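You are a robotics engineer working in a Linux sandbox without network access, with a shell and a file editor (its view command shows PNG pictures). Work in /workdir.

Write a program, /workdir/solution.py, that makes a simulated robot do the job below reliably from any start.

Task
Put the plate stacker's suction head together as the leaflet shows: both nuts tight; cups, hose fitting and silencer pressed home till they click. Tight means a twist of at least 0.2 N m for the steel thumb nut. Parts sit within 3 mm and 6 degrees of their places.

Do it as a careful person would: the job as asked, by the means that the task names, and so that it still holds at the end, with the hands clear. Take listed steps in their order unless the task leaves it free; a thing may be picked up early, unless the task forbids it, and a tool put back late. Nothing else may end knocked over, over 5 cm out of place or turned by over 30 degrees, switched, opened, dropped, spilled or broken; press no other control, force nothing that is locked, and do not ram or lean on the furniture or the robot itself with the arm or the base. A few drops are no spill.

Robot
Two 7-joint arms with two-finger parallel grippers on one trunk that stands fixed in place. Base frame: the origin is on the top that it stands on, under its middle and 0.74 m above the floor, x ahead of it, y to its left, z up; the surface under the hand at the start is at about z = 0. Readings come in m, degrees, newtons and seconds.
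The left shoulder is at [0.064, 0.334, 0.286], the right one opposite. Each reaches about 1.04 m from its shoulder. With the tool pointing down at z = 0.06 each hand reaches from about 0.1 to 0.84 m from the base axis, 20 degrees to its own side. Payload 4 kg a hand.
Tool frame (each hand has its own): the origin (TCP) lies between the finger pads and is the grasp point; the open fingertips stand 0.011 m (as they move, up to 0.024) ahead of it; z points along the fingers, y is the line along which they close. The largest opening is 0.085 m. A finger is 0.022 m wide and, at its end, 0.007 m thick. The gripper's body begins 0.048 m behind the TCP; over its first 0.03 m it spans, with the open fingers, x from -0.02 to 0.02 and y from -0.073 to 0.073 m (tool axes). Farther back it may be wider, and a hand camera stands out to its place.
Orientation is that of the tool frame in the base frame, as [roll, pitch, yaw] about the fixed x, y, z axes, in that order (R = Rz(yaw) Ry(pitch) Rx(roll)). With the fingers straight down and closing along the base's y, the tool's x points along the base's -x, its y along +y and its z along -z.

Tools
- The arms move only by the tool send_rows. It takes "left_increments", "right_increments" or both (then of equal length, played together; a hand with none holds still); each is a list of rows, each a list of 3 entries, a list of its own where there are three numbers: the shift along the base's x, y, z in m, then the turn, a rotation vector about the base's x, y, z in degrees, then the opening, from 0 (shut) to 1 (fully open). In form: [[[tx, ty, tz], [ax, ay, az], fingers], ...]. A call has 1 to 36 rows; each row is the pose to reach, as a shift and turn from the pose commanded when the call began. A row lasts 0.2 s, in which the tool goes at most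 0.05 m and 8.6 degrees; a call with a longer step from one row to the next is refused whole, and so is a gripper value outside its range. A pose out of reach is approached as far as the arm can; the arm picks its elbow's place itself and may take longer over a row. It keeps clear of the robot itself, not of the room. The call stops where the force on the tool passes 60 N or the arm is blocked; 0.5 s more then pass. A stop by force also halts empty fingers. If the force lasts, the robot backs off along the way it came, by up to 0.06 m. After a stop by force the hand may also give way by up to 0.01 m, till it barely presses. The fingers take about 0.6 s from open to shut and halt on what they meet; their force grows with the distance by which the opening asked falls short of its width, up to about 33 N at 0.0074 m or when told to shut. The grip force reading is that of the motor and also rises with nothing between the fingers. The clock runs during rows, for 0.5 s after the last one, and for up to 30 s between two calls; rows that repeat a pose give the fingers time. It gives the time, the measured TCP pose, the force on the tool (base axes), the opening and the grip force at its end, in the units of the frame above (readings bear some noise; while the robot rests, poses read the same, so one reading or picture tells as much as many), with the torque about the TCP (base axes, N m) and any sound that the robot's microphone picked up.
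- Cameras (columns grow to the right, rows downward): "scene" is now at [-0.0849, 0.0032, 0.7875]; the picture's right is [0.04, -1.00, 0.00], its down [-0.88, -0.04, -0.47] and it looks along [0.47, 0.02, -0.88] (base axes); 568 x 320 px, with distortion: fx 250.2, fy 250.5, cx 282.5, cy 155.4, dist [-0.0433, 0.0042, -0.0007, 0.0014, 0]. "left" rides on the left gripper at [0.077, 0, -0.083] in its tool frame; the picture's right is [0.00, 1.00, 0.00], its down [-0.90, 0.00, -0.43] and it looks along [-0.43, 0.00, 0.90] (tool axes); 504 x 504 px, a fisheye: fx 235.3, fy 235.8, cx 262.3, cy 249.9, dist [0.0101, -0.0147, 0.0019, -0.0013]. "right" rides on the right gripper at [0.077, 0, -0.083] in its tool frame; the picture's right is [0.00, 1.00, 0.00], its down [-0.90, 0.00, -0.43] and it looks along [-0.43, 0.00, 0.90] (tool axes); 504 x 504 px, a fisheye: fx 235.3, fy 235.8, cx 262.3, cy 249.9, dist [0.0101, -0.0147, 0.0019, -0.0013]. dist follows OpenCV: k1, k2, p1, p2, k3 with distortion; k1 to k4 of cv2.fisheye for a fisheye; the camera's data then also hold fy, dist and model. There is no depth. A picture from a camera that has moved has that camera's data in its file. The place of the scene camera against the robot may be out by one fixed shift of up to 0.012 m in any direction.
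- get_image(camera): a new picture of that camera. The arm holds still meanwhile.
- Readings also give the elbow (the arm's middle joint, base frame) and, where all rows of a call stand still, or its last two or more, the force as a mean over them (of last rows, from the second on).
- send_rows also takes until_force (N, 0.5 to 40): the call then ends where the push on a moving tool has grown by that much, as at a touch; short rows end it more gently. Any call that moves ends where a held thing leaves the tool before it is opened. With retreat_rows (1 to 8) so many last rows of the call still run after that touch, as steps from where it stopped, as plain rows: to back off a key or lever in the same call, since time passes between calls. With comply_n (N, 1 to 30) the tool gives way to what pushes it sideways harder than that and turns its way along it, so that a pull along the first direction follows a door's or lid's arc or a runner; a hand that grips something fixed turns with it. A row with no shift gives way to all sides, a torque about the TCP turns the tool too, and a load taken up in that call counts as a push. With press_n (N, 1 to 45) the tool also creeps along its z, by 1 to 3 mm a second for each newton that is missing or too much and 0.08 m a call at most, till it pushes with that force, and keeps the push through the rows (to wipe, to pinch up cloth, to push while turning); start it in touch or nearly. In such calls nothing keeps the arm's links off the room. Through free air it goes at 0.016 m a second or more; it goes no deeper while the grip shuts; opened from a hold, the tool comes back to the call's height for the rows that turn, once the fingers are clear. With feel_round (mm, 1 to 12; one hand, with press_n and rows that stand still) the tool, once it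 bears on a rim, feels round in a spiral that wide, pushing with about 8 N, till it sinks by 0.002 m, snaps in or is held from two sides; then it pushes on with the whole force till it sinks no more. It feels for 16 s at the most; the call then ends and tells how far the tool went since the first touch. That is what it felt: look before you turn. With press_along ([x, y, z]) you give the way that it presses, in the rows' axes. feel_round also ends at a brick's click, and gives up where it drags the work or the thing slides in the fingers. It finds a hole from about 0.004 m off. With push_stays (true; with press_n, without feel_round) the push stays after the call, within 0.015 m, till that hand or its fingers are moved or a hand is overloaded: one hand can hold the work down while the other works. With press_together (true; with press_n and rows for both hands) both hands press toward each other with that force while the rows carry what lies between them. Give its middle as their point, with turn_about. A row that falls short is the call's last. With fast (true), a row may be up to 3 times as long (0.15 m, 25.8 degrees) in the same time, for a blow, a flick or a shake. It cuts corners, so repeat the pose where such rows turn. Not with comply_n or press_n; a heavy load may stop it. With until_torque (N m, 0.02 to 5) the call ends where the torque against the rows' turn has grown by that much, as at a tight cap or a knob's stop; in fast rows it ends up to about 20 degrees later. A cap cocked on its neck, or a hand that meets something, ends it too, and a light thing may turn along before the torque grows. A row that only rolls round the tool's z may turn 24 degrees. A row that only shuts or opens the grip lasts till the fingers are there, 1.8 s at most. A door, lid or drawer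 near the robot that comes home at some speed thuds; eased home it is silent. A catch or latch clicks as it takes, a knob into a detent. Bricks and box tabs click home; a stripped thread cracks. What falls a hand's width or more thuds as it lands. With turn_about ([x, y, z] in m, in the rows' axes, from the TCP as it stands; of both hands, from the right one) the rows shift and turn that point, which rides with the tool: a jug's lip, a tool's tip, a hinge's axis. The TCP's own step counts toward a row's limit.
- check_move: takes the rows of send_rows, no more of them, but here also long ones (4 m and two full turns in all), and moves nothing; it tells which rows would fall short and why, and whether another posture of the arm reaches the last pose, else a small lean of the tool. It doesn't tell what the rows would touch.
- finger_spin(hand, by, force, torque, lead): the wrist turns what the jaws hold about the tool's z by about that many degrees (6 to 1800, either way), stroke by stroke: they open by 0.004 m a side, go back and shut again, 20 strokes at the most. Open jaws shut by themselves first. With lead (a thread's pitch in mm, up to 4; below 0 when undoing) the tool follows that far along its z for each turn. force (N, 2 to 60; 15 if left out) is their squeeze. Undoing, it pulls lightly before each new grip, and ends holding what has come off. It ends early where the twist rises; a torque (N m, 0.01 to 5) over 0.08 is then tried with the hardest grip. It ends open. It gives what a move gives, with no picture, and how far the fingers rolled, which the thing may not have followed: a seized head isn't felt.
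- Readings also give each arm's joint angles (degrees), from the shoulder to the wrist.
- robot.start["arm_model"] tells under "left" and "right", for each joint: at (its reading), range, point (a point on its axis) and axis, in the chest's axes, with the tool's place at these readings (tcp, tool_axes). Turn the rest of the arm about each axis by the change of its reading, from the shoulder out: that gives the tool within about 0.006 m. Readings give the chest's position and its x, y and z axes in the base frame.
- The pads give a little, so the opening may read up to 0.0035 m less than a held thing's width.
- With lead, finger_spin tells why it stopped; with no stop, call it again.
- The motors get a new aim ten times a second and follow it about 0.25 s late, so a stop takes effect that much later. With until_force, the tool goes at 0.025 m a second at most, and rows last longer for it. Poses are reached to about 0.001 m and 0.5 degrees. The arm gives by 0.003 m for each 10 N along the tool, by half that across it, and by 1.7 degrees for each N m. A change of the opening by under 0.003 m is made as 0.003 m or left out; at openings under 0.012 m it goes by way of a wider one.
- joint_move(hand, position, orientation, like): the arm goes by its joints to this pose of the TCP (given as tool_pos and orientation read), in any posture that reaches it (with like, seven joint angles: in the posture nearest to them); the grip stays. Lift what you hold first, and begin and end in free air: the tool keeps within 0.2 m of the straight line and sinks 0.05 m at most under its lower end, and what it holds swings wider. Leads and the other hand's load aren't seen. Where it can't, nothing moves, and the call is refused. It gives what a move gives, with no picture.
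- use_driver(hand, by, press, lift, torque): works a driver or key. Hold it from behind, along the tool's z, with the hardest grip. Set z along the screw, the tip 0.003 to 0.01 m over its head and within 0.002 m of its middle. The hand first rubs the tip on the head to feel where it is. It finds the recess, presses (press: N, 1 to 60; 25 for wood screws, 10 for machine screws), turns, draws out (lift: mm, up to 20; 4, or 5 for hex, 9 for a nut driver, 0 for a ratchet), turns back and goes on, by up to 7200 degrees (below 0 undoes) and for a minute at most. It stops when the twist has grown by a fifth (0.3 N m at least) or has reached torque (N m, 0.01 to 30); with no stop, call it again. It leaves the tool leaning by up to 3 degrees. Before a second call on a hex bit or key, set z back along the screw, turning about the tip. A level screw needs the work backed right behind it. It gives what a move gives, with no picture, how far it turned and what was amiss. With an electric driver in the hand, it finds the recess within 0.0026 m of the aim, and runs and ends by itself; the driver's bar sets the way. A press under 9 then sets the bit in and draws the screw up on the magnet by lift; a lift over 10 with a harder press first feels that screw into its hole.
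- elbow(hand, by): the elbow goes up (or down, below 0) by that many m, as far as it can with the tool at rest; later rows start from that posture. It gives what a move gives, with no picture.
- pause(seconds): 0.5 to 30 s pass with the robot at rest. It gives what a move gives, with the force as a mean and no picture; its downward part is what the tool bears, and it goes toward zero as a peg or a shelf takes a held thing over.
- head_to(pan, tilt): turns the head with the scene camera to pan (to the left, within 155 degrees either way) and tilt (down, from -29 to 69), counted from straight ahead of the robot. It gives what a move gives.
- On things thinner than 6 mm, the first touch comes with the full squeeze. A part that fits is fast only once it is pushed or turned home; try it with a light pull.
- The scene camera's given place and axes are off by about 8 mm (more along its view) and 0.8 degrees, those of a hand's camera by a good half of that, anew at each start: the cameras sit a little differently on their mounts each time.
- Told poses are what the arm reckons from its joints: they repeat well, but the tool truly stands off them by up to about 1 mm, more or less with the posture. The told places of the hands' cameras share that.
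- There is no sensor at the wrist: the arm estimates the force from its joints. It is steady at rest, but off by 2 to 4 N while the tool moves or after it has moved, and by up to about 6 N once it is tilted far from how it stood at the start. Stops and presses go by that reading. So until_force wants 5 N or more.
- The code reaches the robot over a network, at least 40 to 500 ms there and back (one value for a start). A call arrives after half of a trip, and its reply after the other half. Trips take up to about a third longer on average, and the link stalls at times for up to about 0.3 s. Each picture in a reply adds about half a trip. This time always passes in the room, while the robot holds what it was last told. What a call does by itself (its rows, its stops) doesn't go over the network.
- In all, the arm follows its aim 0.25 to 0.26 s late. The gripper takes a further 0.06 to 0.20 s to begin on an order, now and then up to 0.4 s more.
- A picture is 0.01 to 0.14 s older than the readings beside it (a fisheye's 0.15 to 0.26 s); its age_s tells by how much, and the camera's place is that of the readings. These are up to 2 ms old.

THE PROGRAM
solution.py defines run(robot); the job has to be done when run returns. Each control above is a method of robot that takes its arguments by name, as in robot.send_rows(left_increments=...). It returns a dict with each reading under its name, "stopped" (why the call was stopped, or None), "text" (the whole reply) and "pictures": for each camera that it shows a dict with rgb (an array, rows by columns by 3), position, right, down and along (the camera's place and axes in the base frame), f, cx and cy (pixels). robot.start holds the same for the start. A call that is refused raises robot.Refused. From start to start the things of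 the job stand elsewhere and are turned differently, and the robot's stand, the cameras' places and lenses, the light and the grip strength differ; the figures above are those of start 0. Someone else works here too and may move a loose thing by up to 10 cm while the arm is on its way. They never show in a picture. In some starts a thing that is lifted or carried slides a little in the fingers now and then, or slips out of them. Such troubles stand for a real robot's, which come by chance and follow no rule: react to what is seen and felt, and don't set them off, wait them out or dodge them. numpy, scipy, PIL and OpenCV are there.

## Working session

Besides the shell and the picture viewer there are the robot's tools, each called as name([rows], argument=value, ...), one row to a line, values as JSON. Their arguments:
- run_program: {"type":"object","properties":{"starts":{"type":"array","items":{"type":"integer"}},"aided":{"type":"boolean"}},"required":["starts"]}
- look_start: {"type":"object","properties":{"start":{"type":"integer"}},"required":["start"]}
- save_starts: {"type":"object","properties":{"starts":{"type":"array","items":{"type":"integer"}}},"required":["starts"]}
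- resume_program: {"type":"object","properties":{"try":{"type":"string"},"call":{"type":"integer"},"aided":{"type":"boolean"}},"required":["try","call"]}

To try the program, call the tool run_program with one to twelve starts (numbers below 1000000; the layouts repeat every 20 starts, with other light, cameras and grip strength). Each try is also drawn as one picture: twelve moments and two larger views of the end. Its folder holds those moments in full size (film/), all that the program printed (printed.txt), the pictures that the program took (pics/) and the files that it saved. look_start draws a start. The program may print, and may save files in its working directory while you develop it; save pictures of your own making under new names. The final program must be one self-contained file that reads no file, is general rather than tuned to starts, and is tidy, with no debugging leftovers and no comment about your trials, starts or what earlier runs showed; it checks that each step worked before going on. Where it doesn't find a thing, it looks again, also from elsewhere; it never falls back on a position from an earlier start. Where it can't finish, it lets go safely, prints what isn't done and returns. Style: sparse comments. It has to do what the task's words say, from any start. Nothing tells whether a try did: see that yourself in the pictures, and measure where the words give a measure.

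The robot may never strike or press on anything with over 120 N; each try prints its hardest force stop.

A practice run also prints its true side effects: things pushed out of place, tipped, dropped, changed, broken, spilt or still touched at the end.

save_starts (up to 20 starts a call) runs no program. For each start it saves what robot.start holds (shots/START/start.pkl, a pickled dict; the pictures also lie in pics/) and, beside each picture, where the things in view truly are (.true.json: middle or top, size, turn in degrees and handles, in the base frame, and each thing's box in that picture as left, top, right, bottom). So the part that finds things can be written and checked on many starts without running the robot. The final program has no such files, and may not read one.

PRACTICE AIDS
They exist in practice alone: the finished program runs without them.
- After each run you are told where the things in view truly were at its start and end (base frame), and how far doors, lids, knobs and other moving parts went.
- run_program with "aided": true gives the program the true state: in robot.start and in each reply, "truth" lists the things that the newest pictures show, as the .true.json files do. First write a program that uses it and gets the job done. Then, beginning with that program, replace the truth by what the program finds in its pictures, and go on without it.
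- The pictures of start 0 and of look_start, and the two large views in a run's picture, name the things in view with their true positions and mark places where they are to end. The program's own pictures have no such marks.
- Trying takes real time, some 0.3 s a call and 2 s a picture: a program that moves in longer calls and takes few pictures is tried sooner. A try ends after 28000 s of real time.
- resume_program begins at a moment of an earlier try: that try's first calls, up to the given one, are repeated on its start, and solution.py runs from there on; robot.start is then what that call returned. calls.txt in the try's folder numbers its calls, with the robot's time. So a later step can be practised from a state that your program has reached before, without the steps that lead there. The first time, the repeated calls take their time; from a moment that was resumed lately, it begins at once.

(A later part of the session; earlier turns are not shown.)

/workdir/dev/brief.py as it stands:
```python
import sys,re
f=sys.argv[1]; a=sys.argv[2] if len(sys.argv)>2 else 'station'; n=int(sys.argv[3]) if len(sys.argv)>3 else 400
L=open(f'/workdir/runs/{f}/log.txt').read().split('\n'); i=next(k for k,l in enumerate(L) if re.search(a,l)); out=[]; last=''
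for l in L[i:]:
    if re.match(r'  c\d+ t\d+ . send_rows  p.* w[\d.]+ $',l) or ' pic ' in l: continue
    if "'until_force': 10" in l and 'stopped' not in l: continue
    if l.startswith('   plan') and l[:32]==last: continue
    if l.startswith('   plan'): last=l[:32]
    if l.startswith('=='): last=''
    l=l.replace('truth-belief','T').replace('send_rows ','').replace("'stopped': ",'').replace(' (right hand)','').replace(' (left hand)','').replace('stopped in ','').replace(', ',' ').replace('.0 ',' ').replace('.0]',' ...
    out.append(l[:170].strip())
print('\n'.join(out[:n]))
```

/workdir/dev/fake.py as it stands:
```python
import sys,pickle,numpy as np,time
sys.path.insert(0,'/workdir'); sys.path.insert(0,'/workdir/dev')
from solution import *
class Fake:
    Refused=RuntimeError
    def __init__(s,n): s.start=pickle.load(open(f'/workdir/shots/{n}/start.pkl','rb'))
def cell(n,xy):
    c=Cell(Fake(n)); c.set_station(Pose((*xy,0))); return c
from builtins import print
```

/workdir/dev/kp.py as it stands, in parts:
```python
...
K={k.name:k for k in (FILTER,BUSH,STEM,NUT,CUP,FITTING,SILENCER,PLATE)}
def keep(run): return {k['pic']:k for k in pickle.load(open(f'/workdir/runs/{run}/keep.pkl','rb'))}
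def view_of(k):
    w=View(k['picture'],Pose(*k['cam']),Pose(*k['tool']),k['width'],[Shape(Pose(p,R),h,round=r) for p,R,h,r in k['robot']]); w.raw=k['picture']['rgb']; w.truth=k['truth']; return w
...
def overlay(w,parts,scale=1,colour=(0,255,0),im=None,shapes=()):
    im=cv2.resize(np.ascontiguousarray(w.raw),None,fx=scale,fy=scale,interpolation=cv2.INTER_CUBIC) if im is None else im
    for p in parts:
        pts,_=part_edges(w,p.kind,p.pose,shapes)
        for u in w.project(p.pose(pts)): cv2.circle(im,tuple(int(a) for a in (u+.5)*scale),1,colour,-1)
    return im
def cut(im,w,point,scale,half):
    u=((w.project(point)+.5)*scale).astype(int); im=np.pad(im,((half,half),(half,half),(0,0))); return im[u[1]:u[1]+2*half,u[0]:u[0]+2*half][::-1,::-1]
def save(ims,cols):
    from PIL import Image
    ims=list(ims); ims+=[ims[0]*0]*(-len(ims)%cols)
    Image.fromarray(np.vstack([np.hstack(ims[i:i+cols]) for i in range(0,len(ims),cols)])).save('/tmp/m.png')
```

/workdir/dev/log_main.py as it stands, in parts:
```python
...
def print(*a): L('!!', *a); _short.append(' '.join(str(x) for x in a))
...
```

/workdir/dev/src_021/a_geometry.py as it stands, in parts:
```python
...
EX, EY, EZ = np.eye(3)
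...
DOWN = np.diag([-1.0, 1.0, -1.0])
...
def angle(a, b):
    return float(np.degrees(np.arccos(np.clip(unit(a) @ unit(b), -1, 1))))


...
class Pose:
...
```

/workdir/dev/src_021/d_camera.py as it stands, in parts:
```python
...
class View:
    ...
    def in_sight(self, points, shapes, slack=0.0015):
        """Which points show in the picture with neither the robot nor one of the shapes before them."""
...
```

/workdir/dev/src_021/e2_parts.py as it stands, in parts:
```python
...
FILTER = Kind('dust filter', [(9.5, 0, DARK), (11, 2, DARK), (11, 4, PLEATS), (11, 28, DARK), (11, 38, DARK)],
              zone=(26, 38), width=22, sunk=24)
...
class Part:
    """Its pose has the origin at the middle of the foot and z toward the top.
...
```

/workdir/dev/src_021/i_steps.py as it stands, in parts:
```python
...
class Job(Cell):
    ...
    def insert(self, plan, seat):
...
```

```bash
cd /workdir; awk '/DROP plunger stem 0.57/{f=1} f' runs/021_start1/log.txt | grep -v 'send_rows  p' | sed -n 1,75p | cut -c1-150
```

```text
## DROP plunger stem 0.57 [16.8, 35.3, 194.9]
!! plunger stem: it slipped out of the fingers
  c285 pic 56 left
   shows True 0.77 [-0.4, -0.7, -0.1] truth-belief [0.1, -1.7, 0.5] tilt 0
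  c289 t603 l send_rows {'until_force': 8} p[17.2, 35.1, 123.5] F[1.0, 1.0, 2.0] w0.0 {'stopped': 'stopped in row 13 (left hand): F'}
== plunger stem [17.0, -36.0, 35.0] cpu 82
   plan left seat tilt 0 short 0.0 low 36.0 open 24 cost 0.2
  c293 pic 57 left
   measured plunger stem [3.3, 258.2, 39.0] tilt 0 share 0.68  truth-belief [1.7, 0.2, -0.0] tilt 0
   plan left seat tilt 0 short 0.0 low 36.0 open 24 cost 0.2
  c296 t614 l send_rows {'until_force': 10} p[3.3, 258.6, 67.0] F[1.0, 1.0, 3.0] w23.9 
## DROP plunger stem 0.77 [36.0, 85.5, 209.7]
!! plunger stem: it slipped out of the fingers
  c306 pic 58 left
  c308 pic 59 left
   measured plunger stem [119.1, 51.3, 7.3] tilt 99 share 0.53 askew truth-belief [1.0, 0.0, 0.7] tilt 97
   plan left stage tilt 90 short 0.0 low 32.5 open 24 cost 0.3 onward 5.2 to [-166.3, 121.9, 11.3] [ 0.5  0.9 -0.1]
  c311 pic 60 left
   measured plunger stem [118.9, 51.8, 7.0] tilt 97 share 0.47  truth-belief [1.1, -0.5, 1.0] tilt 97
   plan left stage tilt 90 short 0.0 low 32.5 open 24 cost 0.3 onward 5.2 to [-166.3, 121.9, 11.3] [ 0.5  0.9 -0.1]
  c314 t649 l send_rows {'until_force': 10} p[108.0, 59.5, 27.1] F[-0.0, 1.0, 1.0] w23.7 
  c321 t663 l send_rows {'until_force': 6} p[-142.9, 161.4, 27.7] F[2.0, 0.0, 2.0] w9.6 {'stopped': 'stopped in row 11 (left hand): F'}
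  c326 pic 61 left
   measured plunger stem [-148.6, 149.5, 7.7] tilt 97 share 0.59  truth-belief [0.6, -1.2, 0.3] tilt 97
   plan left seat tilt 40 short 0.0 low 32.3 open 24 cost 5.4
  c331 pic 62 left
   measured plunger stem [-149.1, 149.8, 7.4] tilt 97 share 0.59  truth-belief [1.1, -1.5, 0.6] tilt 97
   plan left seat tilt 50 short 0.0 low 32.5 open 24 cost 5.5
  c334 t689 l send_rows {'until_force': 10} p[-135.0, 172.8, 25.5] F[1.0, 2.0, 2.0] w24.4 
  c344 pic 63 left
   in hand truth-belief [1.8, -0.6, -1.3] tilt 0
   bar offset [-1.4, 0.2, 0.3]
  c346 t717 l send_rows {'until_force': 8} p[21.3, -15.9, 92.7] F[0.0, 2.0, 5.0] w9.6 
   left 0.8
  c349 pic 64 left
   shows False 0.35 [0.3, -0.3, 0.3] truth-belief [-0.0, -0.7, 0.5] tilt 0
  c354 t731 l send_rows {'until_force': 8} p[17.1, -36.2, 123.3] F[-0.0, 2.0, 8.0] w0.0 
== plunger stem [-17.0, 36.0, 35.0] cpu 99
   plan left seat tilt 0 short 0.0 low 36.0 open 24 cost 0.3
  c359 pic 65 left
   measured plunger stem [4.8, 300.6, 38.6] tilt 0 share 0.66  truth-belief [0.2, -0.3, 0.4] tilt 0
   plan left seat tilt 0 short 0.0 low 36.0 open 24 cost 0.1
  c362 t745 l send_rows {'until_force': 10} p[4.9, 300.4, 66.3] F[1.0, -0.0, 2.0] w23.9 
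## DROP plunger stem -0.14 [5.1, 300.5, 117.1]
!! plunger stem: it slipped out of the fingers
  c371 pic 66 left
   plan left seat tilt 0 short 0.0 low 36.0 open 24 cost 0.2
  c374 pic 67 left
   measured plunger stem [4.5, 343.0, 38.7] tilt 0 share 0.72  truth-belief [0.6, -0.7, 0.3] tilt 0
   plan left seat tilt 0 short 0.0 low 36.0 open 24 cost 0.1
  c377 t766 l send_rows {'until_force': 10} p[4.7, 343.0, 66.3] F[-1.0, 1.0, 1.0] w24.4 
  c383 pic 68 left
   in hand truth-belief [0.9, -1.0, 0.4] tilt 0
  c385 t779 l send_rows {'until_force': 8} p[-16.5, 36.6, 95.3] F[1.0, 2.0, 3.0] w9.6 
   left -0.2
  c388 pic 69 left
   shows True 0.75 [0.5, 0.8, -0.6] truth-belief [1.1, -0.7, 0.5] tilt 0
== plunger stem [-17.0, -36.0, 35.0] cpu 102
  c391 pic 70 left
  c394 pic 71 left
  c397 pic 72 left
  c399 pic 73 left
  c401 pic 74 left
  c403 pic 75 left
  c405 pic 76 left
  c407 pic 77 left
  c413 pic 78 right
  c416 pic 79 right
  c418 pic 80 right
  c421 pic 81 right
  c424 pic 82 right
  c426 pic 83 right
  c428 pic 84 right
  c430 pic 85 right
  c432 pic 86 right
```

```bash
cd /workdir; cat > /tmp/v.py <<'E'
import sys; sys.path.insert(0,'/workdir/dev')
from kp import *
run=sys.argv[1]; kind=sys.argv[2]; a,b=int(sys.argv[3]),int(sys.argv[4])
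ks=keep(run)
for n in range(a,b):
    if n not in ks: continue
    k=ks[n]; st=Pose(*k['station'])
    print(n,'belief',[(np.round((Pose(p,R)(K[kind].length/2*EZ)-st.p)*1e3).astype(int).tolist(), int(angle(R[:,2],EZ))) for nm,p,R,f in k['parts'] if nm==kind and not f],
      'truth',[(np.round((np.array(t['centre'])-st.p)*1e3).astype(int).tolist(),t['tilt']) for t in k['truth'] if t['name'].endswith(kind) and (abs(t['centre'][1]-st.p[1])>0.04 or t['tilt']>10 or abs(t['centre'][0]-st.p[0])>0.02)])
E
python /tmp/v.py 021_start1 'plunger stem' 84 104; echo; grep -n 'DROP plunger' -A3 runs/021_start13/log.txt | grep 'pic\|DROP'; python /tmp/v.py 021_start13 'plunger stem' 50 100 | awk 'NR%3==0'
```

```text
84 belief [] truth [([5, 300, 39], 0)]
85 belief [] truth [([5, 300, 39], 0)]
86 belief [] truth [([5, 300, 39], 0)]
87 belief [] truth [([5, 300, 39], 0)]
88 belief [] truth [([5, 300, 39], 0)]
89 belief [] truth [([5, 300, 39], 0)]
90 belief [] truth [([5, 300, 39], 0)]
91 belief [] truth [([5, 300, 39], 0)]
92 belief [] truth [([5, 300, 39], 0)]
93 belief [] truth [([5, 300, 39], 0)]
94 belief [] truth [([5, 300, 39], 0)]
95 belief [] truth [([5, 300, 39], 0)]
96 belief [] truth [([5, 300, 39], 0)]
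97 belief [] truth [([5, 300, 39], 0)]
98 belief [] truth [([5, 300, 39], 0)]
99 belief [] truth [([5, 300, 39], 0)]
100 belief [] truth [([5, 300, 39], 0)]
101 belief [] truth [([5, 300, 39], 0)]
102 belief [] truth [([5, 300, 39], 0)]
103 belief [] truth [([5, 300, 39], 0)]

181:## DROP plunger stem 0.32 [26.5, 99.5, 168.1]
221:## DROP plunger stem 0.78 [49.2, 45.1, 144.4]
52 belief [] truth [([50, 46, 41], 0), ([14, 72, 60], 97)]
55 belief [] truth [([50, 46, 41], 0), ([14, 72, 60], 97)]
58 belief [] truth [([50, 46, 41], 0), ([14, 72, 60], 97)]
61 belief [] truth [([50, 46, 41], 0), ([14, 72, 60], 97)]
64 belief [([49, 46, 32], 179)] truth [([50, 46, 41], 0), ([14, 72, 60], 97)]
67 belief [([-225, 200, 8], 96)] truth [([-225, 201, 8], 97), ([14, 72, 60], 97)]
70 belief [] truth [([14, 72, 60], 97)]
73 belief [] truth [([14, 72, 60], 97)]
76 belief [] truth [([14, 72, 60], 97)]
79 belief [] truth [([14, 72, 60], 97)]
82 belief [] truth [([14, 72, 60], 97)]
85 belief [] truth [([14, 72, 60], 97)]
88 belief [] truth [([14, 72, 60], 97)]
91 belief [] truth [([14, 72, 60], 97)]
94 belief [] truth [([14, 72, 60], 97)]
97 belief [] truth [([14, 72, 60], 97)]
```

```bash
cd /workdir; cat > /tmp/v2.py <<'E'
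import sys; sys.path.insert(0,'/workdir/dev')
from kp import *
run=sys.argv[1]; pt=np.array(eval(sys.argv[2]))*1e-3; ks=keep(run); ims=[]
ns=[n for n in range(int(sys.argv[3]),int(sys.argv[4])) if n in ks]
ns=sorted(ns,key=lambda n: np.linalg.norm(ks[n]['cam'][0]-Pose(*ks[n]['station'])(pt)))
for n in ns:
    k=ks[n]; w=view_of(k); p=Pose(*k['station'])(pt)
    if not w.in_sight(p[None],[])[0]: continue
    print(n, round(np.linalg.norm(w.cam.p-p),3))
    ims.append(cut(overlay(w,[],3),w,p,3,200))
    if len(ims)==6: break
save(ims,3)
E
python /tmp/v2.py 021_start13 '(14,72,60)' 52 100
```

```text
70 0.144
69 0.151
63 0.175
64 0.186
55 0.206
57 0.211
```

View /tmp/m.png

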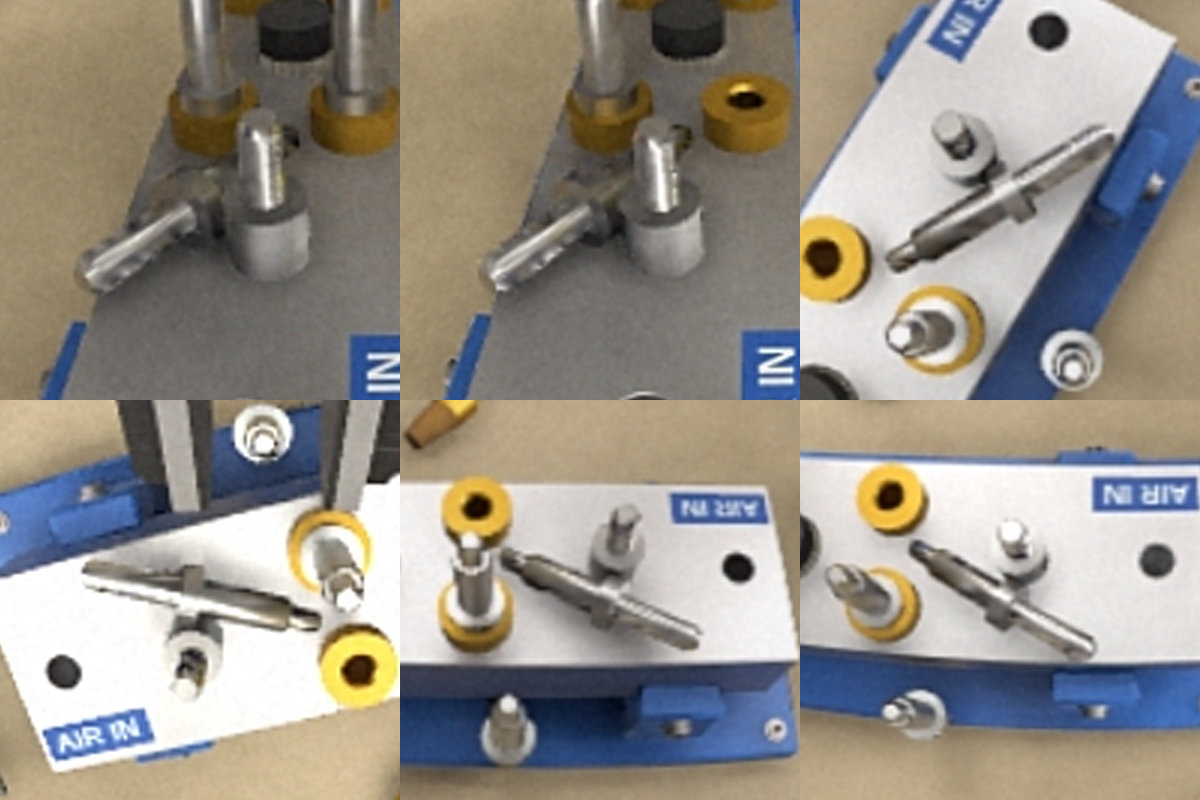

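```bash
cd /workdir; python dev/brief.py 021_start18 'DROP plunger stem 0.61' 75 | cut -c1-140
```

```text
## DROP plunger stem 0.61 [10.2 -13.7 194.5]
c385 t765 l  p[10.1 -13.7 194.5] F[0 1 -0] w21.7 {heard: thud}
!! plunger stem: it slipped out of the fingers
shows False 0.18 [-0.2 -0.2 0] T [33.1 0.7 0.5] tilt 0
measured plunger stem [84.9 39.3 7.2] tilt 97 share 0.64  T [0 0.5 0.8] tilt 97
plan left stage tilt 90 short 0 low -7.5 open 12 cost 2.6 onward 5.1 to [140.1 -197.6 11.3] [-0.5 -0.9 -0.1]
measured plunger stem [84.6 39.4 7] tilt 97 share 0.62  T [0.3 0.4 1] tilt 97
plan left stage tilt 105 short 0 low 5.4 open 16 cost 1.8 onward 4.8 to [189.5 -378.8 11.3] [-0.5  0.9 -0.1]
measured plunger stem [84.2 39.3 7.1] tilt 97 share 0.66  T [0.7 0.5 0.9] tilt 97
!! plunger stem: the fingers met something on the way down
measured plunger stem [83.7 37.7 7.4] tilt 97 share 0.65  T [0.3 1.1 0.6] tilt 97
plan left stage tilt 120 short 0 low 15 open 12 cost 2.4 onward 5 to [140.1 -197.6 11.3] [-0.5 -0.9 -0.1]
measured plunger stem [83.8 37.9 7.3] tilt 97 share 0.63  T [0.2 0.9 0.7] tilt 97
plan left stage tilt 105 short 0 low 13.1 open 12 cost 3.7 onward 4.9 to [149.4 -158 11.3] [ 0.   1.  -0.1]
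measured plunger stem [83.8 37.9 7.1] tilt 97 share 0.57  T [0.2 0.9 0.9] tilt 97
!! plunger stem: the fingers met something on the way down
measured plunger stem [83.1 36.3 7.3] tilt 97 share 0.66  T [-0.2 0.5 0.7] tilt 97
plan right stage tilt 90 short 0 low -3.5 open 12 cost 4 onward 4.9 to [189.5 -378.8 11.3] [-0.5  0.9 -0.1]
measured plunger stem [83.2 36.4 7.1] tilt 97 share 0.6  T [-0.2 0.4 0.9] tilt 97
plan right stage tilt 105 short 0 low 5.4 open 12 cost 5.2 onward 5 to [157.2 -322.9 11.3] [ 0.5 -0.9 -0.1]
measured plunger stem [83 36.2 7.1] tilt 97 share 0.61  T [-0.1 0.5 0.9] tilt 97
!! plunger stem: the fingers met something on the way down
measured plunger stem [21.2 266.1 39.6] tilt 96 share 0.17  T [-4.2 -231.3 28.4] tilt 0
plan left stage tilt 90 short 0 low 32.5 open 24 cost 0.8 onward 5 to [173.3 -383.1 11.3] [ 0.   1.  -0.1]
measured plunger stem [16.1 260.4 39.8] tilt 97 share 0.07  T [0.8 -225.6 28.2] tilt 0
!! plunger stem: the fingers did not close on it
measured plunger stem [82.4 35 7.6] tilt 97 share 0.75  T [0.6 -0.2 0.4] tilt 97
plan right stage tilt 90 short 0 low -3.5 open 12 cost 3.8 onward 4.9 to [189.5 -378.8 11.3] [-0.5  0.9 -0.1]
measured plunger stem [82.9 34.9 7.2] tilt 96 share 0.64  T [0.1 -0.1 0.8] tilt 97
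c477 t1065 r {until_force: 6} p[162.4 -331 30.9] F[-2 -0 5] w8
measured plunger stem [175.3 -349.4 7.5] tilt 97 share 0.66  T [-0.4 0.2 0.5] tilt 97
plan right seat tilt 40 short 0 low 32.3 open 24 cost 5.4
measured plunger stem [175 -349.8 6.9] tilt 97 share 0.7  T [-0 0.6 1.1] tilt 97
plan right stage tilt 90 short 0 low 32.5 open 24 cost 0.2 onward 4.9 to [157.2 -322.9 11.3] [ 0.5 -0.9 -0.1]
measured plunger stem [175 -349.9 6.8] tilt 97 share 0.69  T [-0 0.7 1.2] tilt 97
c497 t1110 r {until_force: 6} p[180 -363.2 26.7] F[-2 0 4] w9.5 {row 11: F}
## FAILED plunger stem
== keeper plate [0 0 67] cpu 213
plan left seat tilt 0 short 0 low 1 open 70 cost 1.9
measured keeper plate [100.7 259.7 15.3] tilt 0 share 0.99  T [0.3 0.1 -0.3] tilt 0
in hand T [-0.5 0.2 0.3] tilt 0
c517 t1152 l {until_force: 8} p[0.4 0.1 87.5] F[-0 3 7] w55.9
left -0.5
shows True 0.94 [0.1 0.9 -1.1] T [-0 0.8 0] tilt 0
== thumb nut [0 78 80] cpu 214
plan right seat tilt 0 short 0 low 4.5 open 39 cost 0.8
measured thumb nut [65.2 -323.5 7.6] tilt 0 share 0.88  T [-0.2 0.3 0.4] tilt 0
## DROP thumb nut 0.71 [-0 78.4 187.3]
!! thumb nut: it slipped out of the fingers
shows True 0.9 [-0.3 -0.4 1.3] T [-0.4 -1.2 -0.5] tilt 0
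c545 t1200 r {until_force: 8} p[-0.1 78.3 103.1] F[-0 -0 2] w37.6
c546 t1258 r finger_sp {by: 720 lead: 1.25 torque: 0.45} p[-0.5 77.9 102.5] F[1 0 1] w38.4 {fingers rolled: 720.0 strokes: 6}
c549 t1319 r finger_sp {by: 720 lead: 1.25 torque: 0.45} p[-0.5 77.7 102.4] F[1 -2 2] w38.8 {fingers rolled: 720.0 strokes: 6}
c552 t1379 r finger_sp {by: 720 lead: 1.25 torque: 0.45} p[-0.2 77.3 101] F[-0 0 3] w38.4 {fingers rolled: 720.0 strokes: 6}
c555 t1440 r finger_sp {by: 720 lead: 1.25 torque: 0.45} p[0.2 77.1 103] F[-2 -2 3] w38.8 {fingers rolled: 720.0 strokes: 6}
c558 t1500 r finger_sp {by: 720 lead: 1.25 torque: 0.45} p[1.2 78 103.5] F[0 -2 3] w38.4 {fingers rolled: 720.0 strokes: 6}
c561 t1561 r finger_sp {by: 720 lead: 1.25 torque: 0.45} p[0.2 77 103] F[-2 -0 3] w38.4 {fingers rolled: 720.0 strokes: 6}
c564 t1621 r finger_sp {by: 720 lead: 1.25 torque: 0.45} p[-0.6 78 101.9] F[-0 -1 2] w38.4 {fingers rolled: 720.0 strokes: 6}
c567 t1681 r finger_sp {by: 720 lead: 1.25 torque: 0.45} p[0.3 77.2 102.9] F[-0 0 4] w37.2 {fingers rolled: 720.0 strokes: 6}
c570 t1742 r finger_sp {by: 720 lead: 1.25 torque: 0.45} p[-0.3 77.1 102.9] F[-1 -2 3] w37.2 {fingers rolled: 720.0 strokes: 6}
c573 t1802 r finger_sp {by: 720 lead: 1.25 torque: 0.45} p[0.1 77.1 103.1] F[-1 -2 1] w37.2 {fingers rolled: 720.0 strokes: 6}
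c576 t1862 r finger_sp {by: 720 lead: 1.25 torque: 0.45} p[0.8 77.8 103.3] F[-0 -2 2] w36.5 {fingers rolled: 720.0 strokes: 6}
c579 t1923 r finger_sp {by: 720 lead: 1.25 torque: 0.45} p[0.4 77.4 102.9] F[2 -1 0] w37.2 {fingers rolled: 720.0 strokes: 6}
measured thumb nut [-122.8 -375.7 7.5] tilt 0 share 1  T [-0.2 -0.5 0.5] tilt 0
plan left stage tilt 0 short 0 low 5.5 open 39 cost 1.1 onward 0.2 to [149.6 -75.7 0] [0. 0. 1.]
measured thumb nut [-123.2 -375.9 7.8] tilt 0 share 0.91  T [0.2 -0.4 0.2] tilt 0
c603 t1981 l {until_force: 6} p[149.9 -75.4 25.9] F[-1 3 6] w25.5
measured thumb nut [150 -75.4 7.6] tilt 0 share 0.9  T [-0 0.2 0.4] tilt 0
plan right seat tilt 0 short 0 low 4.5 open 39 cost 0.7
measured thumb nut [150.6 -75.4 7.8] tilt 0 share 0.88  T [-0.7 0.2 0.2] tilt 0
in hand T [-0.9 0.4 0.5] tilt 0
## OFF 0.9 0.5
c626 t2023 r {until_force: 8} p[0.7 79.1 116.4] F[0 -1 4] w23.9 {row 7: F}
c629 t2027 r {until_force: 8} p[-0.1 78.6 116.4] F[0 -1 5] w23.9 {row 7: F}
c632 t2031 r {until_force: 8} p[2.2 79.2 116.4] F[-2 -0 4] w23.9 {row 7: F}
```

```bash
cd /workdir; cat > /tmp/sh.py <<'E'
import re,glob,numpy as np,collections
T=collections.defaultdict(list)
for f in sorted(glob.glob('/workdir/runs/02[01]_start*/log.txt')):
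    for l in open(f):
        m=re.match(r'   measured (.*) (\[.*?\]) tilt (\d+) share ([\d.]+) (askew)? ?(truth-belief (\[.*?\]) tilt (\d+))?',l)
        if not m: continue
        e=np.linalg.norm(eval(m[7])) if m[7] else None
        bad = e is None or e>3 or abs(int(m[8])-int(m[3]))>15
        if bad and e is not None or float(m[4])<0.45: print(f.split('/')[-2],l.strip()[9:].replace('truth-belief','T'))
        else: T[m[1]].append(float(m[4]))
for k,v in T.items(): print(k,len(v),np.percentile(v,[0,5,50]))
E
python /tmp/sh.py | cut -c1-130; awk '/DROP plunger stem 0.61/{f=1} f' runs/021_start18/log.txt | grep -B3 'met something' | cut -c1-130
```

```text
020_start11 plunger stem [130.1, 275.7, 7.2] tilt 94 share 0.48 T [-112.0, -240.6, 60.8] tilt 0
020_start11 plunger stem [129.2, 276.0, 7.9] tilt 94 share 0.36 T [-111.1, -241.0, 60.1] tilt 0
020_start11 plunger stem [127.8, 271.2, 6.9] tilt 98 share 0.43 T [-109.6, -236.2, 61.1] tilt 0
020_start11 plunger stem [131.7, 274.7, 8.6] tilt 96 share 0.5 T [-113.5, -239.7, 59.4] tilt 0
020_start11 plunger stem [125.8, 207.2, 8.1] tilt 99 share 0.45 T [-107.7, -172.2, 59.9] tilt 0
020_start11 plunger stem [130.4, 271.6, 7.9] tilt 97 share 0.52 T [-112.3, -236.6, 60.1] tilt 0
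020_start11 plunger stem [128.1, 202.1, 6.8] tilt 98 share 0.35 T [-109.9, -167.0, 61.2] tilt 0
020_start11 plunger stem [129.9, 270.7, 8.4] tilt 88 share 0.33 T [-111.7, -235.6, 59.6] tilt 0
020_start11 plunger stem [130.1, 270.3, 8.8] tilt 88 share 0.36 T [-111.9, -235.3, 59.2] tilt 0
020_start11 plunger stem [130.2, 277.6, 8.0] tilt 97 share 0.47 T [-112.0, -242.5, 60.0] tilt 0
020_start11 plunger stem [122.7, 203.2, 11.3] tilt 104 share 0.29 T [-104.6, -168.2, 56.7] tilt 0
020_start11 plunger stem [136.0, 241.7, 7.7] tilt 96 share 0.08 T [-117.9, -206.6, 60.3] tilt 0
020_start11 plunger stem [143.6, 270.2, 8.1] tilt 98 share 0.34 T [-125.4, -235.2, 59.9] tilt 0
020_start11 plunger stem [146.9, 264.3, 9.4] tilt 99 share 0.32 T [-128.7, -229.2, 58.6] tilt 0
020_start11 plunger stem [134.0, 210.0, 11.0] tilt 103 share 0.12 T [-115.9, -174.9, 57.0] tilt 0
020_start11 plunger stem [139.0, 198.8, 9.3] tilt 80 share 0.1 T [-120.8, -163.8, 58.7] tilt 0
020_start11 plunger stem [124.9, 257.0, 7.7] tilt 96 share 0.0 T [-106.8, -221.9, 60.3] tilt 0
020_start11 plunger stem [128.2, 302.7, 19.5] tilt 96 share 0.17 T [-110.0, -267.7, 48.5] tilt 0
020_start12 plunger stem [129.4, 265.0, 8.0] tilt 95 share 0.44 T [-125.9, 35.7, 31.0] tilt 0
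020_start12 plunger stem [130.0, 207.7, 8.8] tilt 91 share 0.41 T [-126.4, 93.0, 30.2] tilt 0
020_start12 plunger stem [129.4, 201.4, 7.6] tilt 96 share 0.33 T [-125.8, 141.3, 31.4] tilt 0
020_start12 plunger stem [131.5, 266.9, 7.0] tilt 94 share 0.32 T [-127.9, 75.8, 32.0] tilt 0
020_start12 plunger stem [131.8, 212.0, 11.4] tilt 104 share 0.42 T [-128.2, 130.7, 27.6] tilt 0
020_start12 plunger stem [128.7, 209.2, 8.6] tilt 95 share 0.38 T [-125.2, 133.5, 30.4] tilt 0
020_start12 plunger stem [130.3, 207.7, 8.8] tilt 98 share 0.36 T [-126.8, 135.0, 30.2] tilt 0
020_start12 plunger stem [129.5, 271.4, 7.8] tilt 96 share 0.43 T [-125.9, 71.3, 31.2] tilt 0
020_start12 plunger stem [131.2, 211.6, 6.7] tilt 94 share 0.44 T [-127.6, 131.1, 32.3] tilt 0
020_start12 plunger stem [124.6, 198.6, 8.0] tilt 96 share 0.5 T [-121.0, 144.1, 31.0] tilt 0
020_start12 plunger stem [129.2, 264.0, 8.0] tilt 94 share 0.38 T [-125.7, 78.7, 31.0] tilt 0
020_start12 plunger stem [128.9, 201.7, 7.9] tilt 96 share 0.37 T [-125.4, 141.0, 31.1] tilt 0
020_start12 plunger stem [129.2, 203.8, 7.5] tilt 94 share 0.41 T [-125.6, 138.9, 31.5] tilt 0
020_start12 plunger stem [130.4, 267.4, 7.6] tilt 98 share 0.47 T [-126.8, 75.3, 31.4] tilt 0
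020_start12 thumb nut [68.9, -129.2, 7.6] tilt 0 share 0.69 T [-1.4, -0.1, 0.4] tilt 180
020_start12 thumb nut [74.6, -381.9, 12.7] tilt 90 share 0.35 T [80.9, 217.7, -4.7] tilt 0
020_start12 thumb nut [75.4, -385.5, 12.9] tilt 90 share 0.33 T [80.2, 221.2, -4.9] tilt 0
020_start12 thumb nut [-149.7, 50.1, 7.5] tilt 0 share 0.55 T [-0.7, -0.4, 0.5] tilt 180
020_start12 thumb nut [-150.7, 50.8, 7.4] tilt 0 share 0.75 T [-0.7, -0.1, 0.6] tilt 180
020_start12 thumb nut [-150.0, 50.5, 7.3] tilt 0 share 0.64 T [-0.5, 0.2, 0.7] tilt 180
020_start12 thumb nut [-149.2, 49.8, 7.1] tilt 0 share 0.64 T [-2.2, -0.0, 0.9] tilt 180
020_start18 plunger stem [125.9, 267.5, 7.5] tilt 94 share 0.5 T [-121.7, 75.3, 31.5] tilt 0
020_start6 plunger stem [128.2, 269.9, 7.7] tilt 97 share 0.42 T [-123.8, 31.1, 31.3] tilt 0
020_start7 thumb nut [191.8, 118.1, 7.7] tilt 0 share 0.43 T [-3.1, 3.0, 4.3] tilt 90
020_start7 thumb nut [192.6, 116.8, 7.8] tilt 0 share 0.26 T [-3.9, 4.3, 4.2] tilt 90
020_start7 thumb nut [191.3, 117.9, 7.9] tilt 0 share 0.34 T [-2.6, 3.2, 4.1] tilt 90
020_start7 thumb nut [197.3, 114.7, 11.9] tilt 87 share 0.34 T [-2.6, 3.3, 0.1] tilt 90
020_start7 thumb nut [197.3, 114.1, 11.2] tilt 85 share 0.42 T [-2.7, 4.0, 0.8] tilt 90
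020_start7 thumb nut [187.9, 119.7, 12.4] tilt 91 share 0.42 T [-2.2, 3.3, -0.4] tilt 90
020_start7 thumb nut [188.3, 120.6, 13.0] tilt 91 share 0.34 T [-2.6, 2.5, -1.0] tilt 90
020_start7 thumb nut [125.5, 25.2, 7.6] tilt 0 share 0.45 T [0.1, 0.9, 4.4] tilt 90
020_start7 thumb nut [126.0, 24.2, 7.4] tilt 0 share 0.45 T [-0.4, 1.8, 4.6] tilt 90
020_start7 thumb nut [137.2, 24.2, 7.5] tilt 0 share 0.56 T [-0.6, 1.9, 4.5] tilt 90
020_start7 thumb nut [142.9, 61.6, 7.1] tilt 0 share 0.67 T [-0.3, 1.4, 0.9] tilt 180
021_start1 plunger stem [342.1, -75.7, 19.4] tilt 121 share 0.37 askew T [-325.1, 39.1, 48.6] tilt 0
021_start1 plunger stem [449.8, -399.3, 7.6] tilt 96 share 0.37  T [-432.8, 362.6, 60.4] tilt 0
021_start1 plunger stem [450.1, -381.2, 7.2] tilt 96 share 0.39  T [-433.1, 344.5, 60.8] tilt 0
021_start1 plunger stem [449.3, -524.3, 7.4] tilt 95 share 0.37 askew T [-432.3, 487.6, 60.6] tilt 0
021_start1 plunger stem [449.9, -511.9, 7.6] tilt 96 share 0.34  T [-432.9, 475.3, 60.4] tilt 0
021_start1 plunger stem [449.4, -498.0, 7.4] tilt 96 share 0.31  T [-432.4, 461.3, 60.6] tilt 0
021_start1 suction cup [-149.7, 224.6, 10.9] tilt 0 share 0.43  T [-0.3, -1.2, 0.1] tilt 0
021_start10 plunger stem [2.3, 343.1, 38.5] tilt 0 share 0.39  T [1.8, -0.4, 0.5] tilt 0
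021_start13 plunger stem [48.9, 45.5, 32.4] tilt 180 share 0.67  T [0.9, 0.1, 8.6] tilt 0
021_start13 plunger stem [49.8, 45.8, 32.4] tilt 180 share 0.72  T [0.0, -0.1, 8.6] tilt 0
021_start13 keeper plate [85.5, 198.4, 3.6] tilt 0 share 0.48  T [2.3, -0.7, 11.4] tilt 7
021_start13 suction cup [124.4, 124.6, 10.9] tilt 0 share 0.37  T [0.4, 0.1, 0.1] tilt 0
021_start15 plunger stem [11.7, 185.4, 32.5] tilt 0 share 0.67  T [-0.6, 1.4, 4.5] tilt 0
021_start15 plunger stem [11.5, 187.2, 32.7] tilt 0 share 0.71  T [-1.3, -0.4, 4.3] tilt 0
021_start15 plunger stem [11.5, 187.5, 33.0] tilt 0 share 0.65  T [-1.4, -0.7, 4.0] tilt 0
021_start18 plunger stem [21.2, 266.1, 39.6] tilt 96 share 0.17  T [-4.2, -231.3, 28.4] tilt 0
021_start18 plunger stem [16.1, 260.4, 39.8] tilt 97 share 0.07  T [0.8, -225.6, 28.2] tilt 0
021_start2 keeper plate [89.2, 80.8, 3.8] tilt 1 share 0.56  T [-0.1, -0.1, 4.2] tilt 175
021_start2 keeper plate [89.1, 80.9, 4.1] tilt 1 share 0.51  T [0.1, -0.1, 3.9] tilt 175
021_start2 keeper plate [89.4, 81.3, 3.6] tilt 0 share 0.58  T [-0.2, -0.5, 4.4] tilt 175
021_start2 keeper plate [90.0, 80.1, 4.2] tilt 0 share 0.47  T [-0.8, 0.7, 3.8] tilt 175
021_start2 keeper plate [89.3, 81.0, 3.9] tilt 0 share 0.5  T [-0.1, -0.3, 4.1] tilt 175
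021_start2 keeper plate [89.3, 80.5, 3.7] tilt 0 share 0.51  T [-0.1, 0.2, 4.3] tilt 175
021_start2 keeper plate [89.2, 80.5, 3.8] tilt 0 share 0.58  T [0.0, 0.3, 4.2] tilt 175
021_start2 keeper plate [89.6, 80.5, 4.0] tilt 0 share 0.62  T [-0.4, 0.3, 4.0] tilt 175
021_start2 keeper plate [89.4, 81.2, 5.1] tilt 0 share 0.67  T [-0.2, -1.4, 2.9] tilt 175
021_start2 keeper plate [89.5, 80.5, 5.6] tilt 1 share 0.7  T [-0.3, -0.8, 2.4] tilt 175
021_start4 thumb nut [227.7, -303.4, 7.0] tilt 0 share 0.84  T [0.3, 0.1, 1.0] tilt 180
021_start4 thumb nut [228.7, -304.1, 6.2] tilt 0 share 0.82  T [-0.6, 0.8, 1.8] tilt 180
021_start4 thumb nut [104.9, -273.1, 7.4] tilt 0 share 0.46  T [-2.9, 2.9, 4.6] tilt 90
021_start4 thumb nut [104.5, -272.5, 7.5] tilt 0 share 0.38  T [-2.4, 2.3, 4.5] tilt 90
021_start4 thumb nut [109.5, -272.4, 7.5] tilt 0 share 0.55  T [-1.5, 3.2, 4.5] tilt 90
021_start4 thumb nut [109.6, -272.2, 7.6] tilt 0 share 0.53  T [-1.6, 3.0, 4.4] tilt 90
021_start5 suction cup [-42.7, -300.8, 30.7] tilt 0 share 0.44  T [1.1, 0.5, 0.3] tilt 0
021_start7 dust filter [185.6, 69.7, 18.6] tilt 0 share 0.77  T [-0.9, -0.7, 0.4] tilt 180
021_start7 dust filter [185.5, 69.9, 18.2] tilt 0 share 0.77  T [-0.9, -0.9, 0.8] tilt 180
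021_start7 thumb nut [124.9, 120.8, 7.7] tilt 0 share 0.36  T [-0.3, 4.2, 4.3] tilt 90
dust filter 51 [0.56 0.71 0.79]
guide bush 149 [0.64  0.774 0.84 ]
plunger stem 140 [0.45  0.499 0.68 ]
keeper plate 27 [0.54  0.543 0.94 ]
thumb nut 96 [0.49   0.6675 0.86  ]
suction cup 152 [0.45   0.4855 0.57  ]
hose fitting 43 [0.64 0.67 0.76]
silencer 39 [0.54 0.58 0.68]
  c399 t815 l send_rows  p[97.5, 55.2, 80.7] F[-1.0, 1.0, 1.0] w11.8 
  c401 t817 l send_rows  p[91.6, 48.6, 60.9] F[-0.0, 1.0, 1.0] w11.8 
  c402 t820 l send_rows {'until_force': 10} p[92.6, 48.6, 33.8] F[-1.0, 2.0, 8.0] w12.9 
!! plunger stem: the fingers met something on the way down
--
   plan left stage tilt 105 short 0.0 low 13.1 open 12 cost 3.3 onward 4.7 to [140.1, -197.6, 11.3] [-0.5 -0.9 -0.1]
  c415 t875 l send_rows  p[91.7, 47.6, 61.4] F[-1.0, 2.0, 2.0] w11.8 
  c416 t878 l send_rows {'until_force': 10} p[92.7, 47.4, 33.6] F[1.0, 3.0, 8.0] w12.9 
!! plunger stem: the fingers met something on the way down
--
   plan right stage tilt 105 short 0.0 low 13.1 open 12 cost 4.9 onward 4.9 to [173.3, -383.1, 11.3] [ 0.   1.  -0.1]
  c434 t954 r send_rows  p[91.4, 45.1, 61.6] F[-0.0, -0.0, 2.0] w11.8 
  c435 t957 r send_rows {'until_force': 10} p[91.9, 46.2, 34.7] F[-1.0, -1.0, 8.0] w12.5 
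!! plunger stem: the fingers met something on the way down
```

```bash
cd /workdir; cat > /tmp/v3.py <<'E'
import sys; sys.path.insert(0,'/workdir/dev')
from kp import *
ims=[]
for run,name,pt,tilt in eval(sys.argv[1]):
    ks=keep(run); pt=np.array(pt)*1e-3; c=[]
    for n,k in ks.items():
        if not k['station'] or not k['truth']: continue
        p=k['station'][0]+pt
        for t in k['truth']:
            if t['name'].endswith(name) and np.linalg.norm(t['centre']-p)<0.012 and abs(t['tilt']-tilt)<20: c.append((np.linalg.norm(k['cam'][0]-p),n,np.array(t['centre'])))
    c.sort(key=lambda x:x[0]); row=[]
    for d,n,p in c:
        w=view_of(ks[n])
        if w.in_sight(p[None],[])[0] and len(row)<6: row.append(cut(overlay(w,[],4),w,p,4,110)); print(n,round(d,2),end=' | ')
    print(); ims+=row+[row[0]*0]*(6-len(row))
save(ims,6)
E
python /tmp/v3.py "[('021_start4','nut',(228,-303,8),180),('021_start4','nut',(105,-271,12),90),('021_start7','nut',(125,124,12),90),('021_start7','filter',(185,69,19),180),('021_start9','filter',(185,69,19),0)][:4]"
```

```text
87 0.17 | 86 0.2 | 85 0.26 | 
92 0.17 | 95 0.17 | 106 0.17 | 103 0.17 | 114 0.19 | 94 0.2 | 
108 0.16 | 109 0.17 | 110 0.18 | 107 0.2 | 
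13 0.18 | 12 0.2 | 11 0.24 | 
```

View /tmp/m.png

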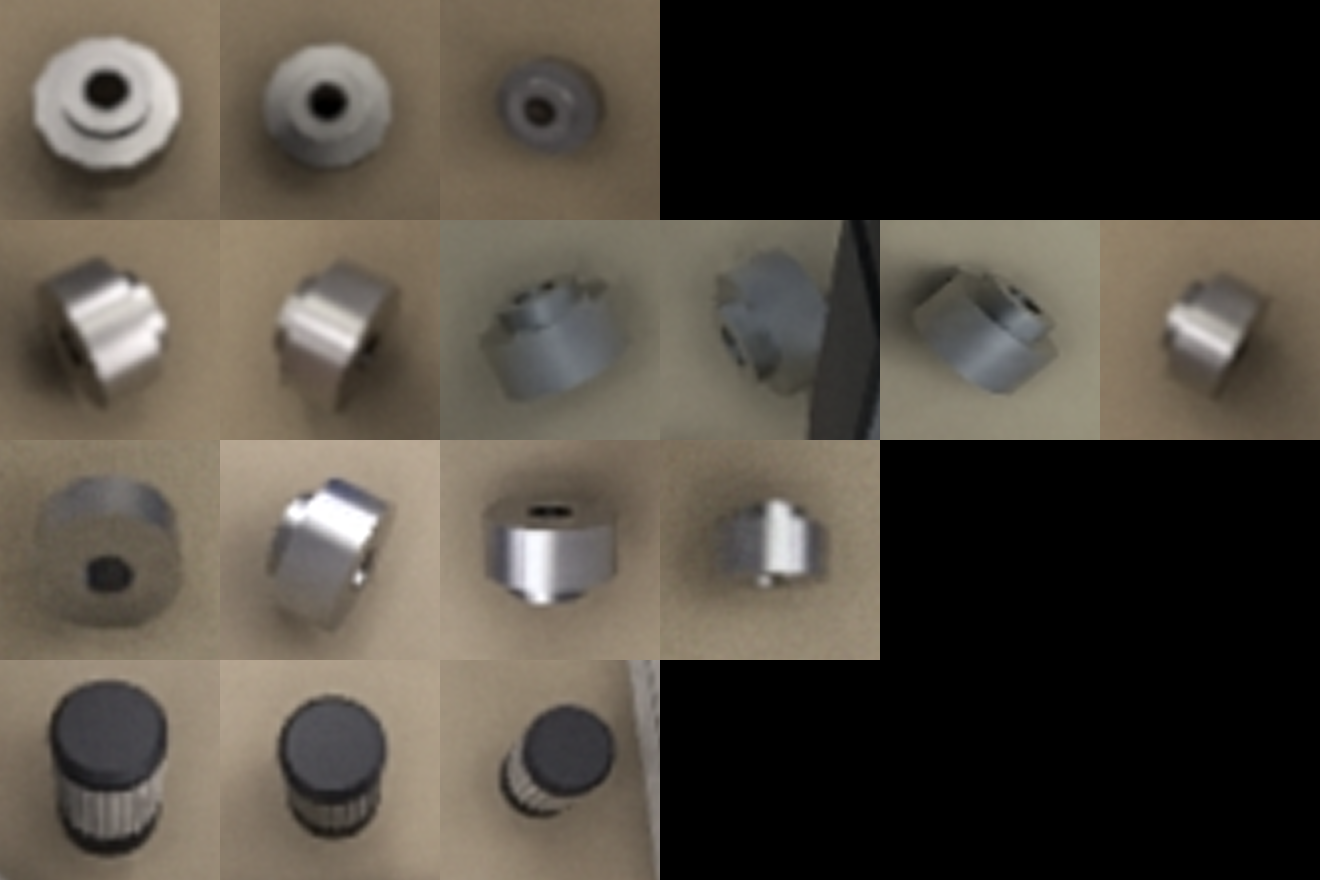

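```bash
cd /workdir; cat > /tmp/v4.py <<'E'
import sys; sys.path.insert(0,'/workdir/dev')
from kp import *
ims=[]
for run,n in (('021_start7',13),('021_start7',10),('021_start9',10),('021_start5',10),('021_start0',10),('021_start15',10)):
    k=keep(run)[n]; w=view_of(k); t=[t for t in k['truth'] if t['name'].endswith('filter')][0]; p=np.array(t['centre']); print(run,t['tilt'],t['size'],np.linalg.norm(w.cam.p-p), angle(p-w.cam.p,-EZ))
    ims.append([cut(overlay(w,ps,5),w,p,5,130) for ps in ([],[Part(FILTER,Pose(p-0.019*EZ))],[Part(FILTER,Pose(p+0.019*EZ,DOWN))])])
save([r[i] for i in range(3) for r in ims],6)
E
python /tmp/v4.py
```

```text
021_start7 180 [0.022, 0.022, 0.038] 0.18377550398246406 25.28257072503353
021_start7 0 [0.022, 0.022, 0.038] 0.1825012897159866 24.64504772035452
021_start9 0 [0.022, 0.022, 0.038] 0.4914061973735163 59.3420083034438
021_start5 0 [0.022, 0.022, 0.038] 0.1842523899244522 24.46248024377594
021_start0 0 [0.022, 0.022, 0.038] 0.17826089259745737 24.653754642772974
021_start15 0 [0.022, 0.022, 0.038] 0.1846484419180876 25.388382817249813
```

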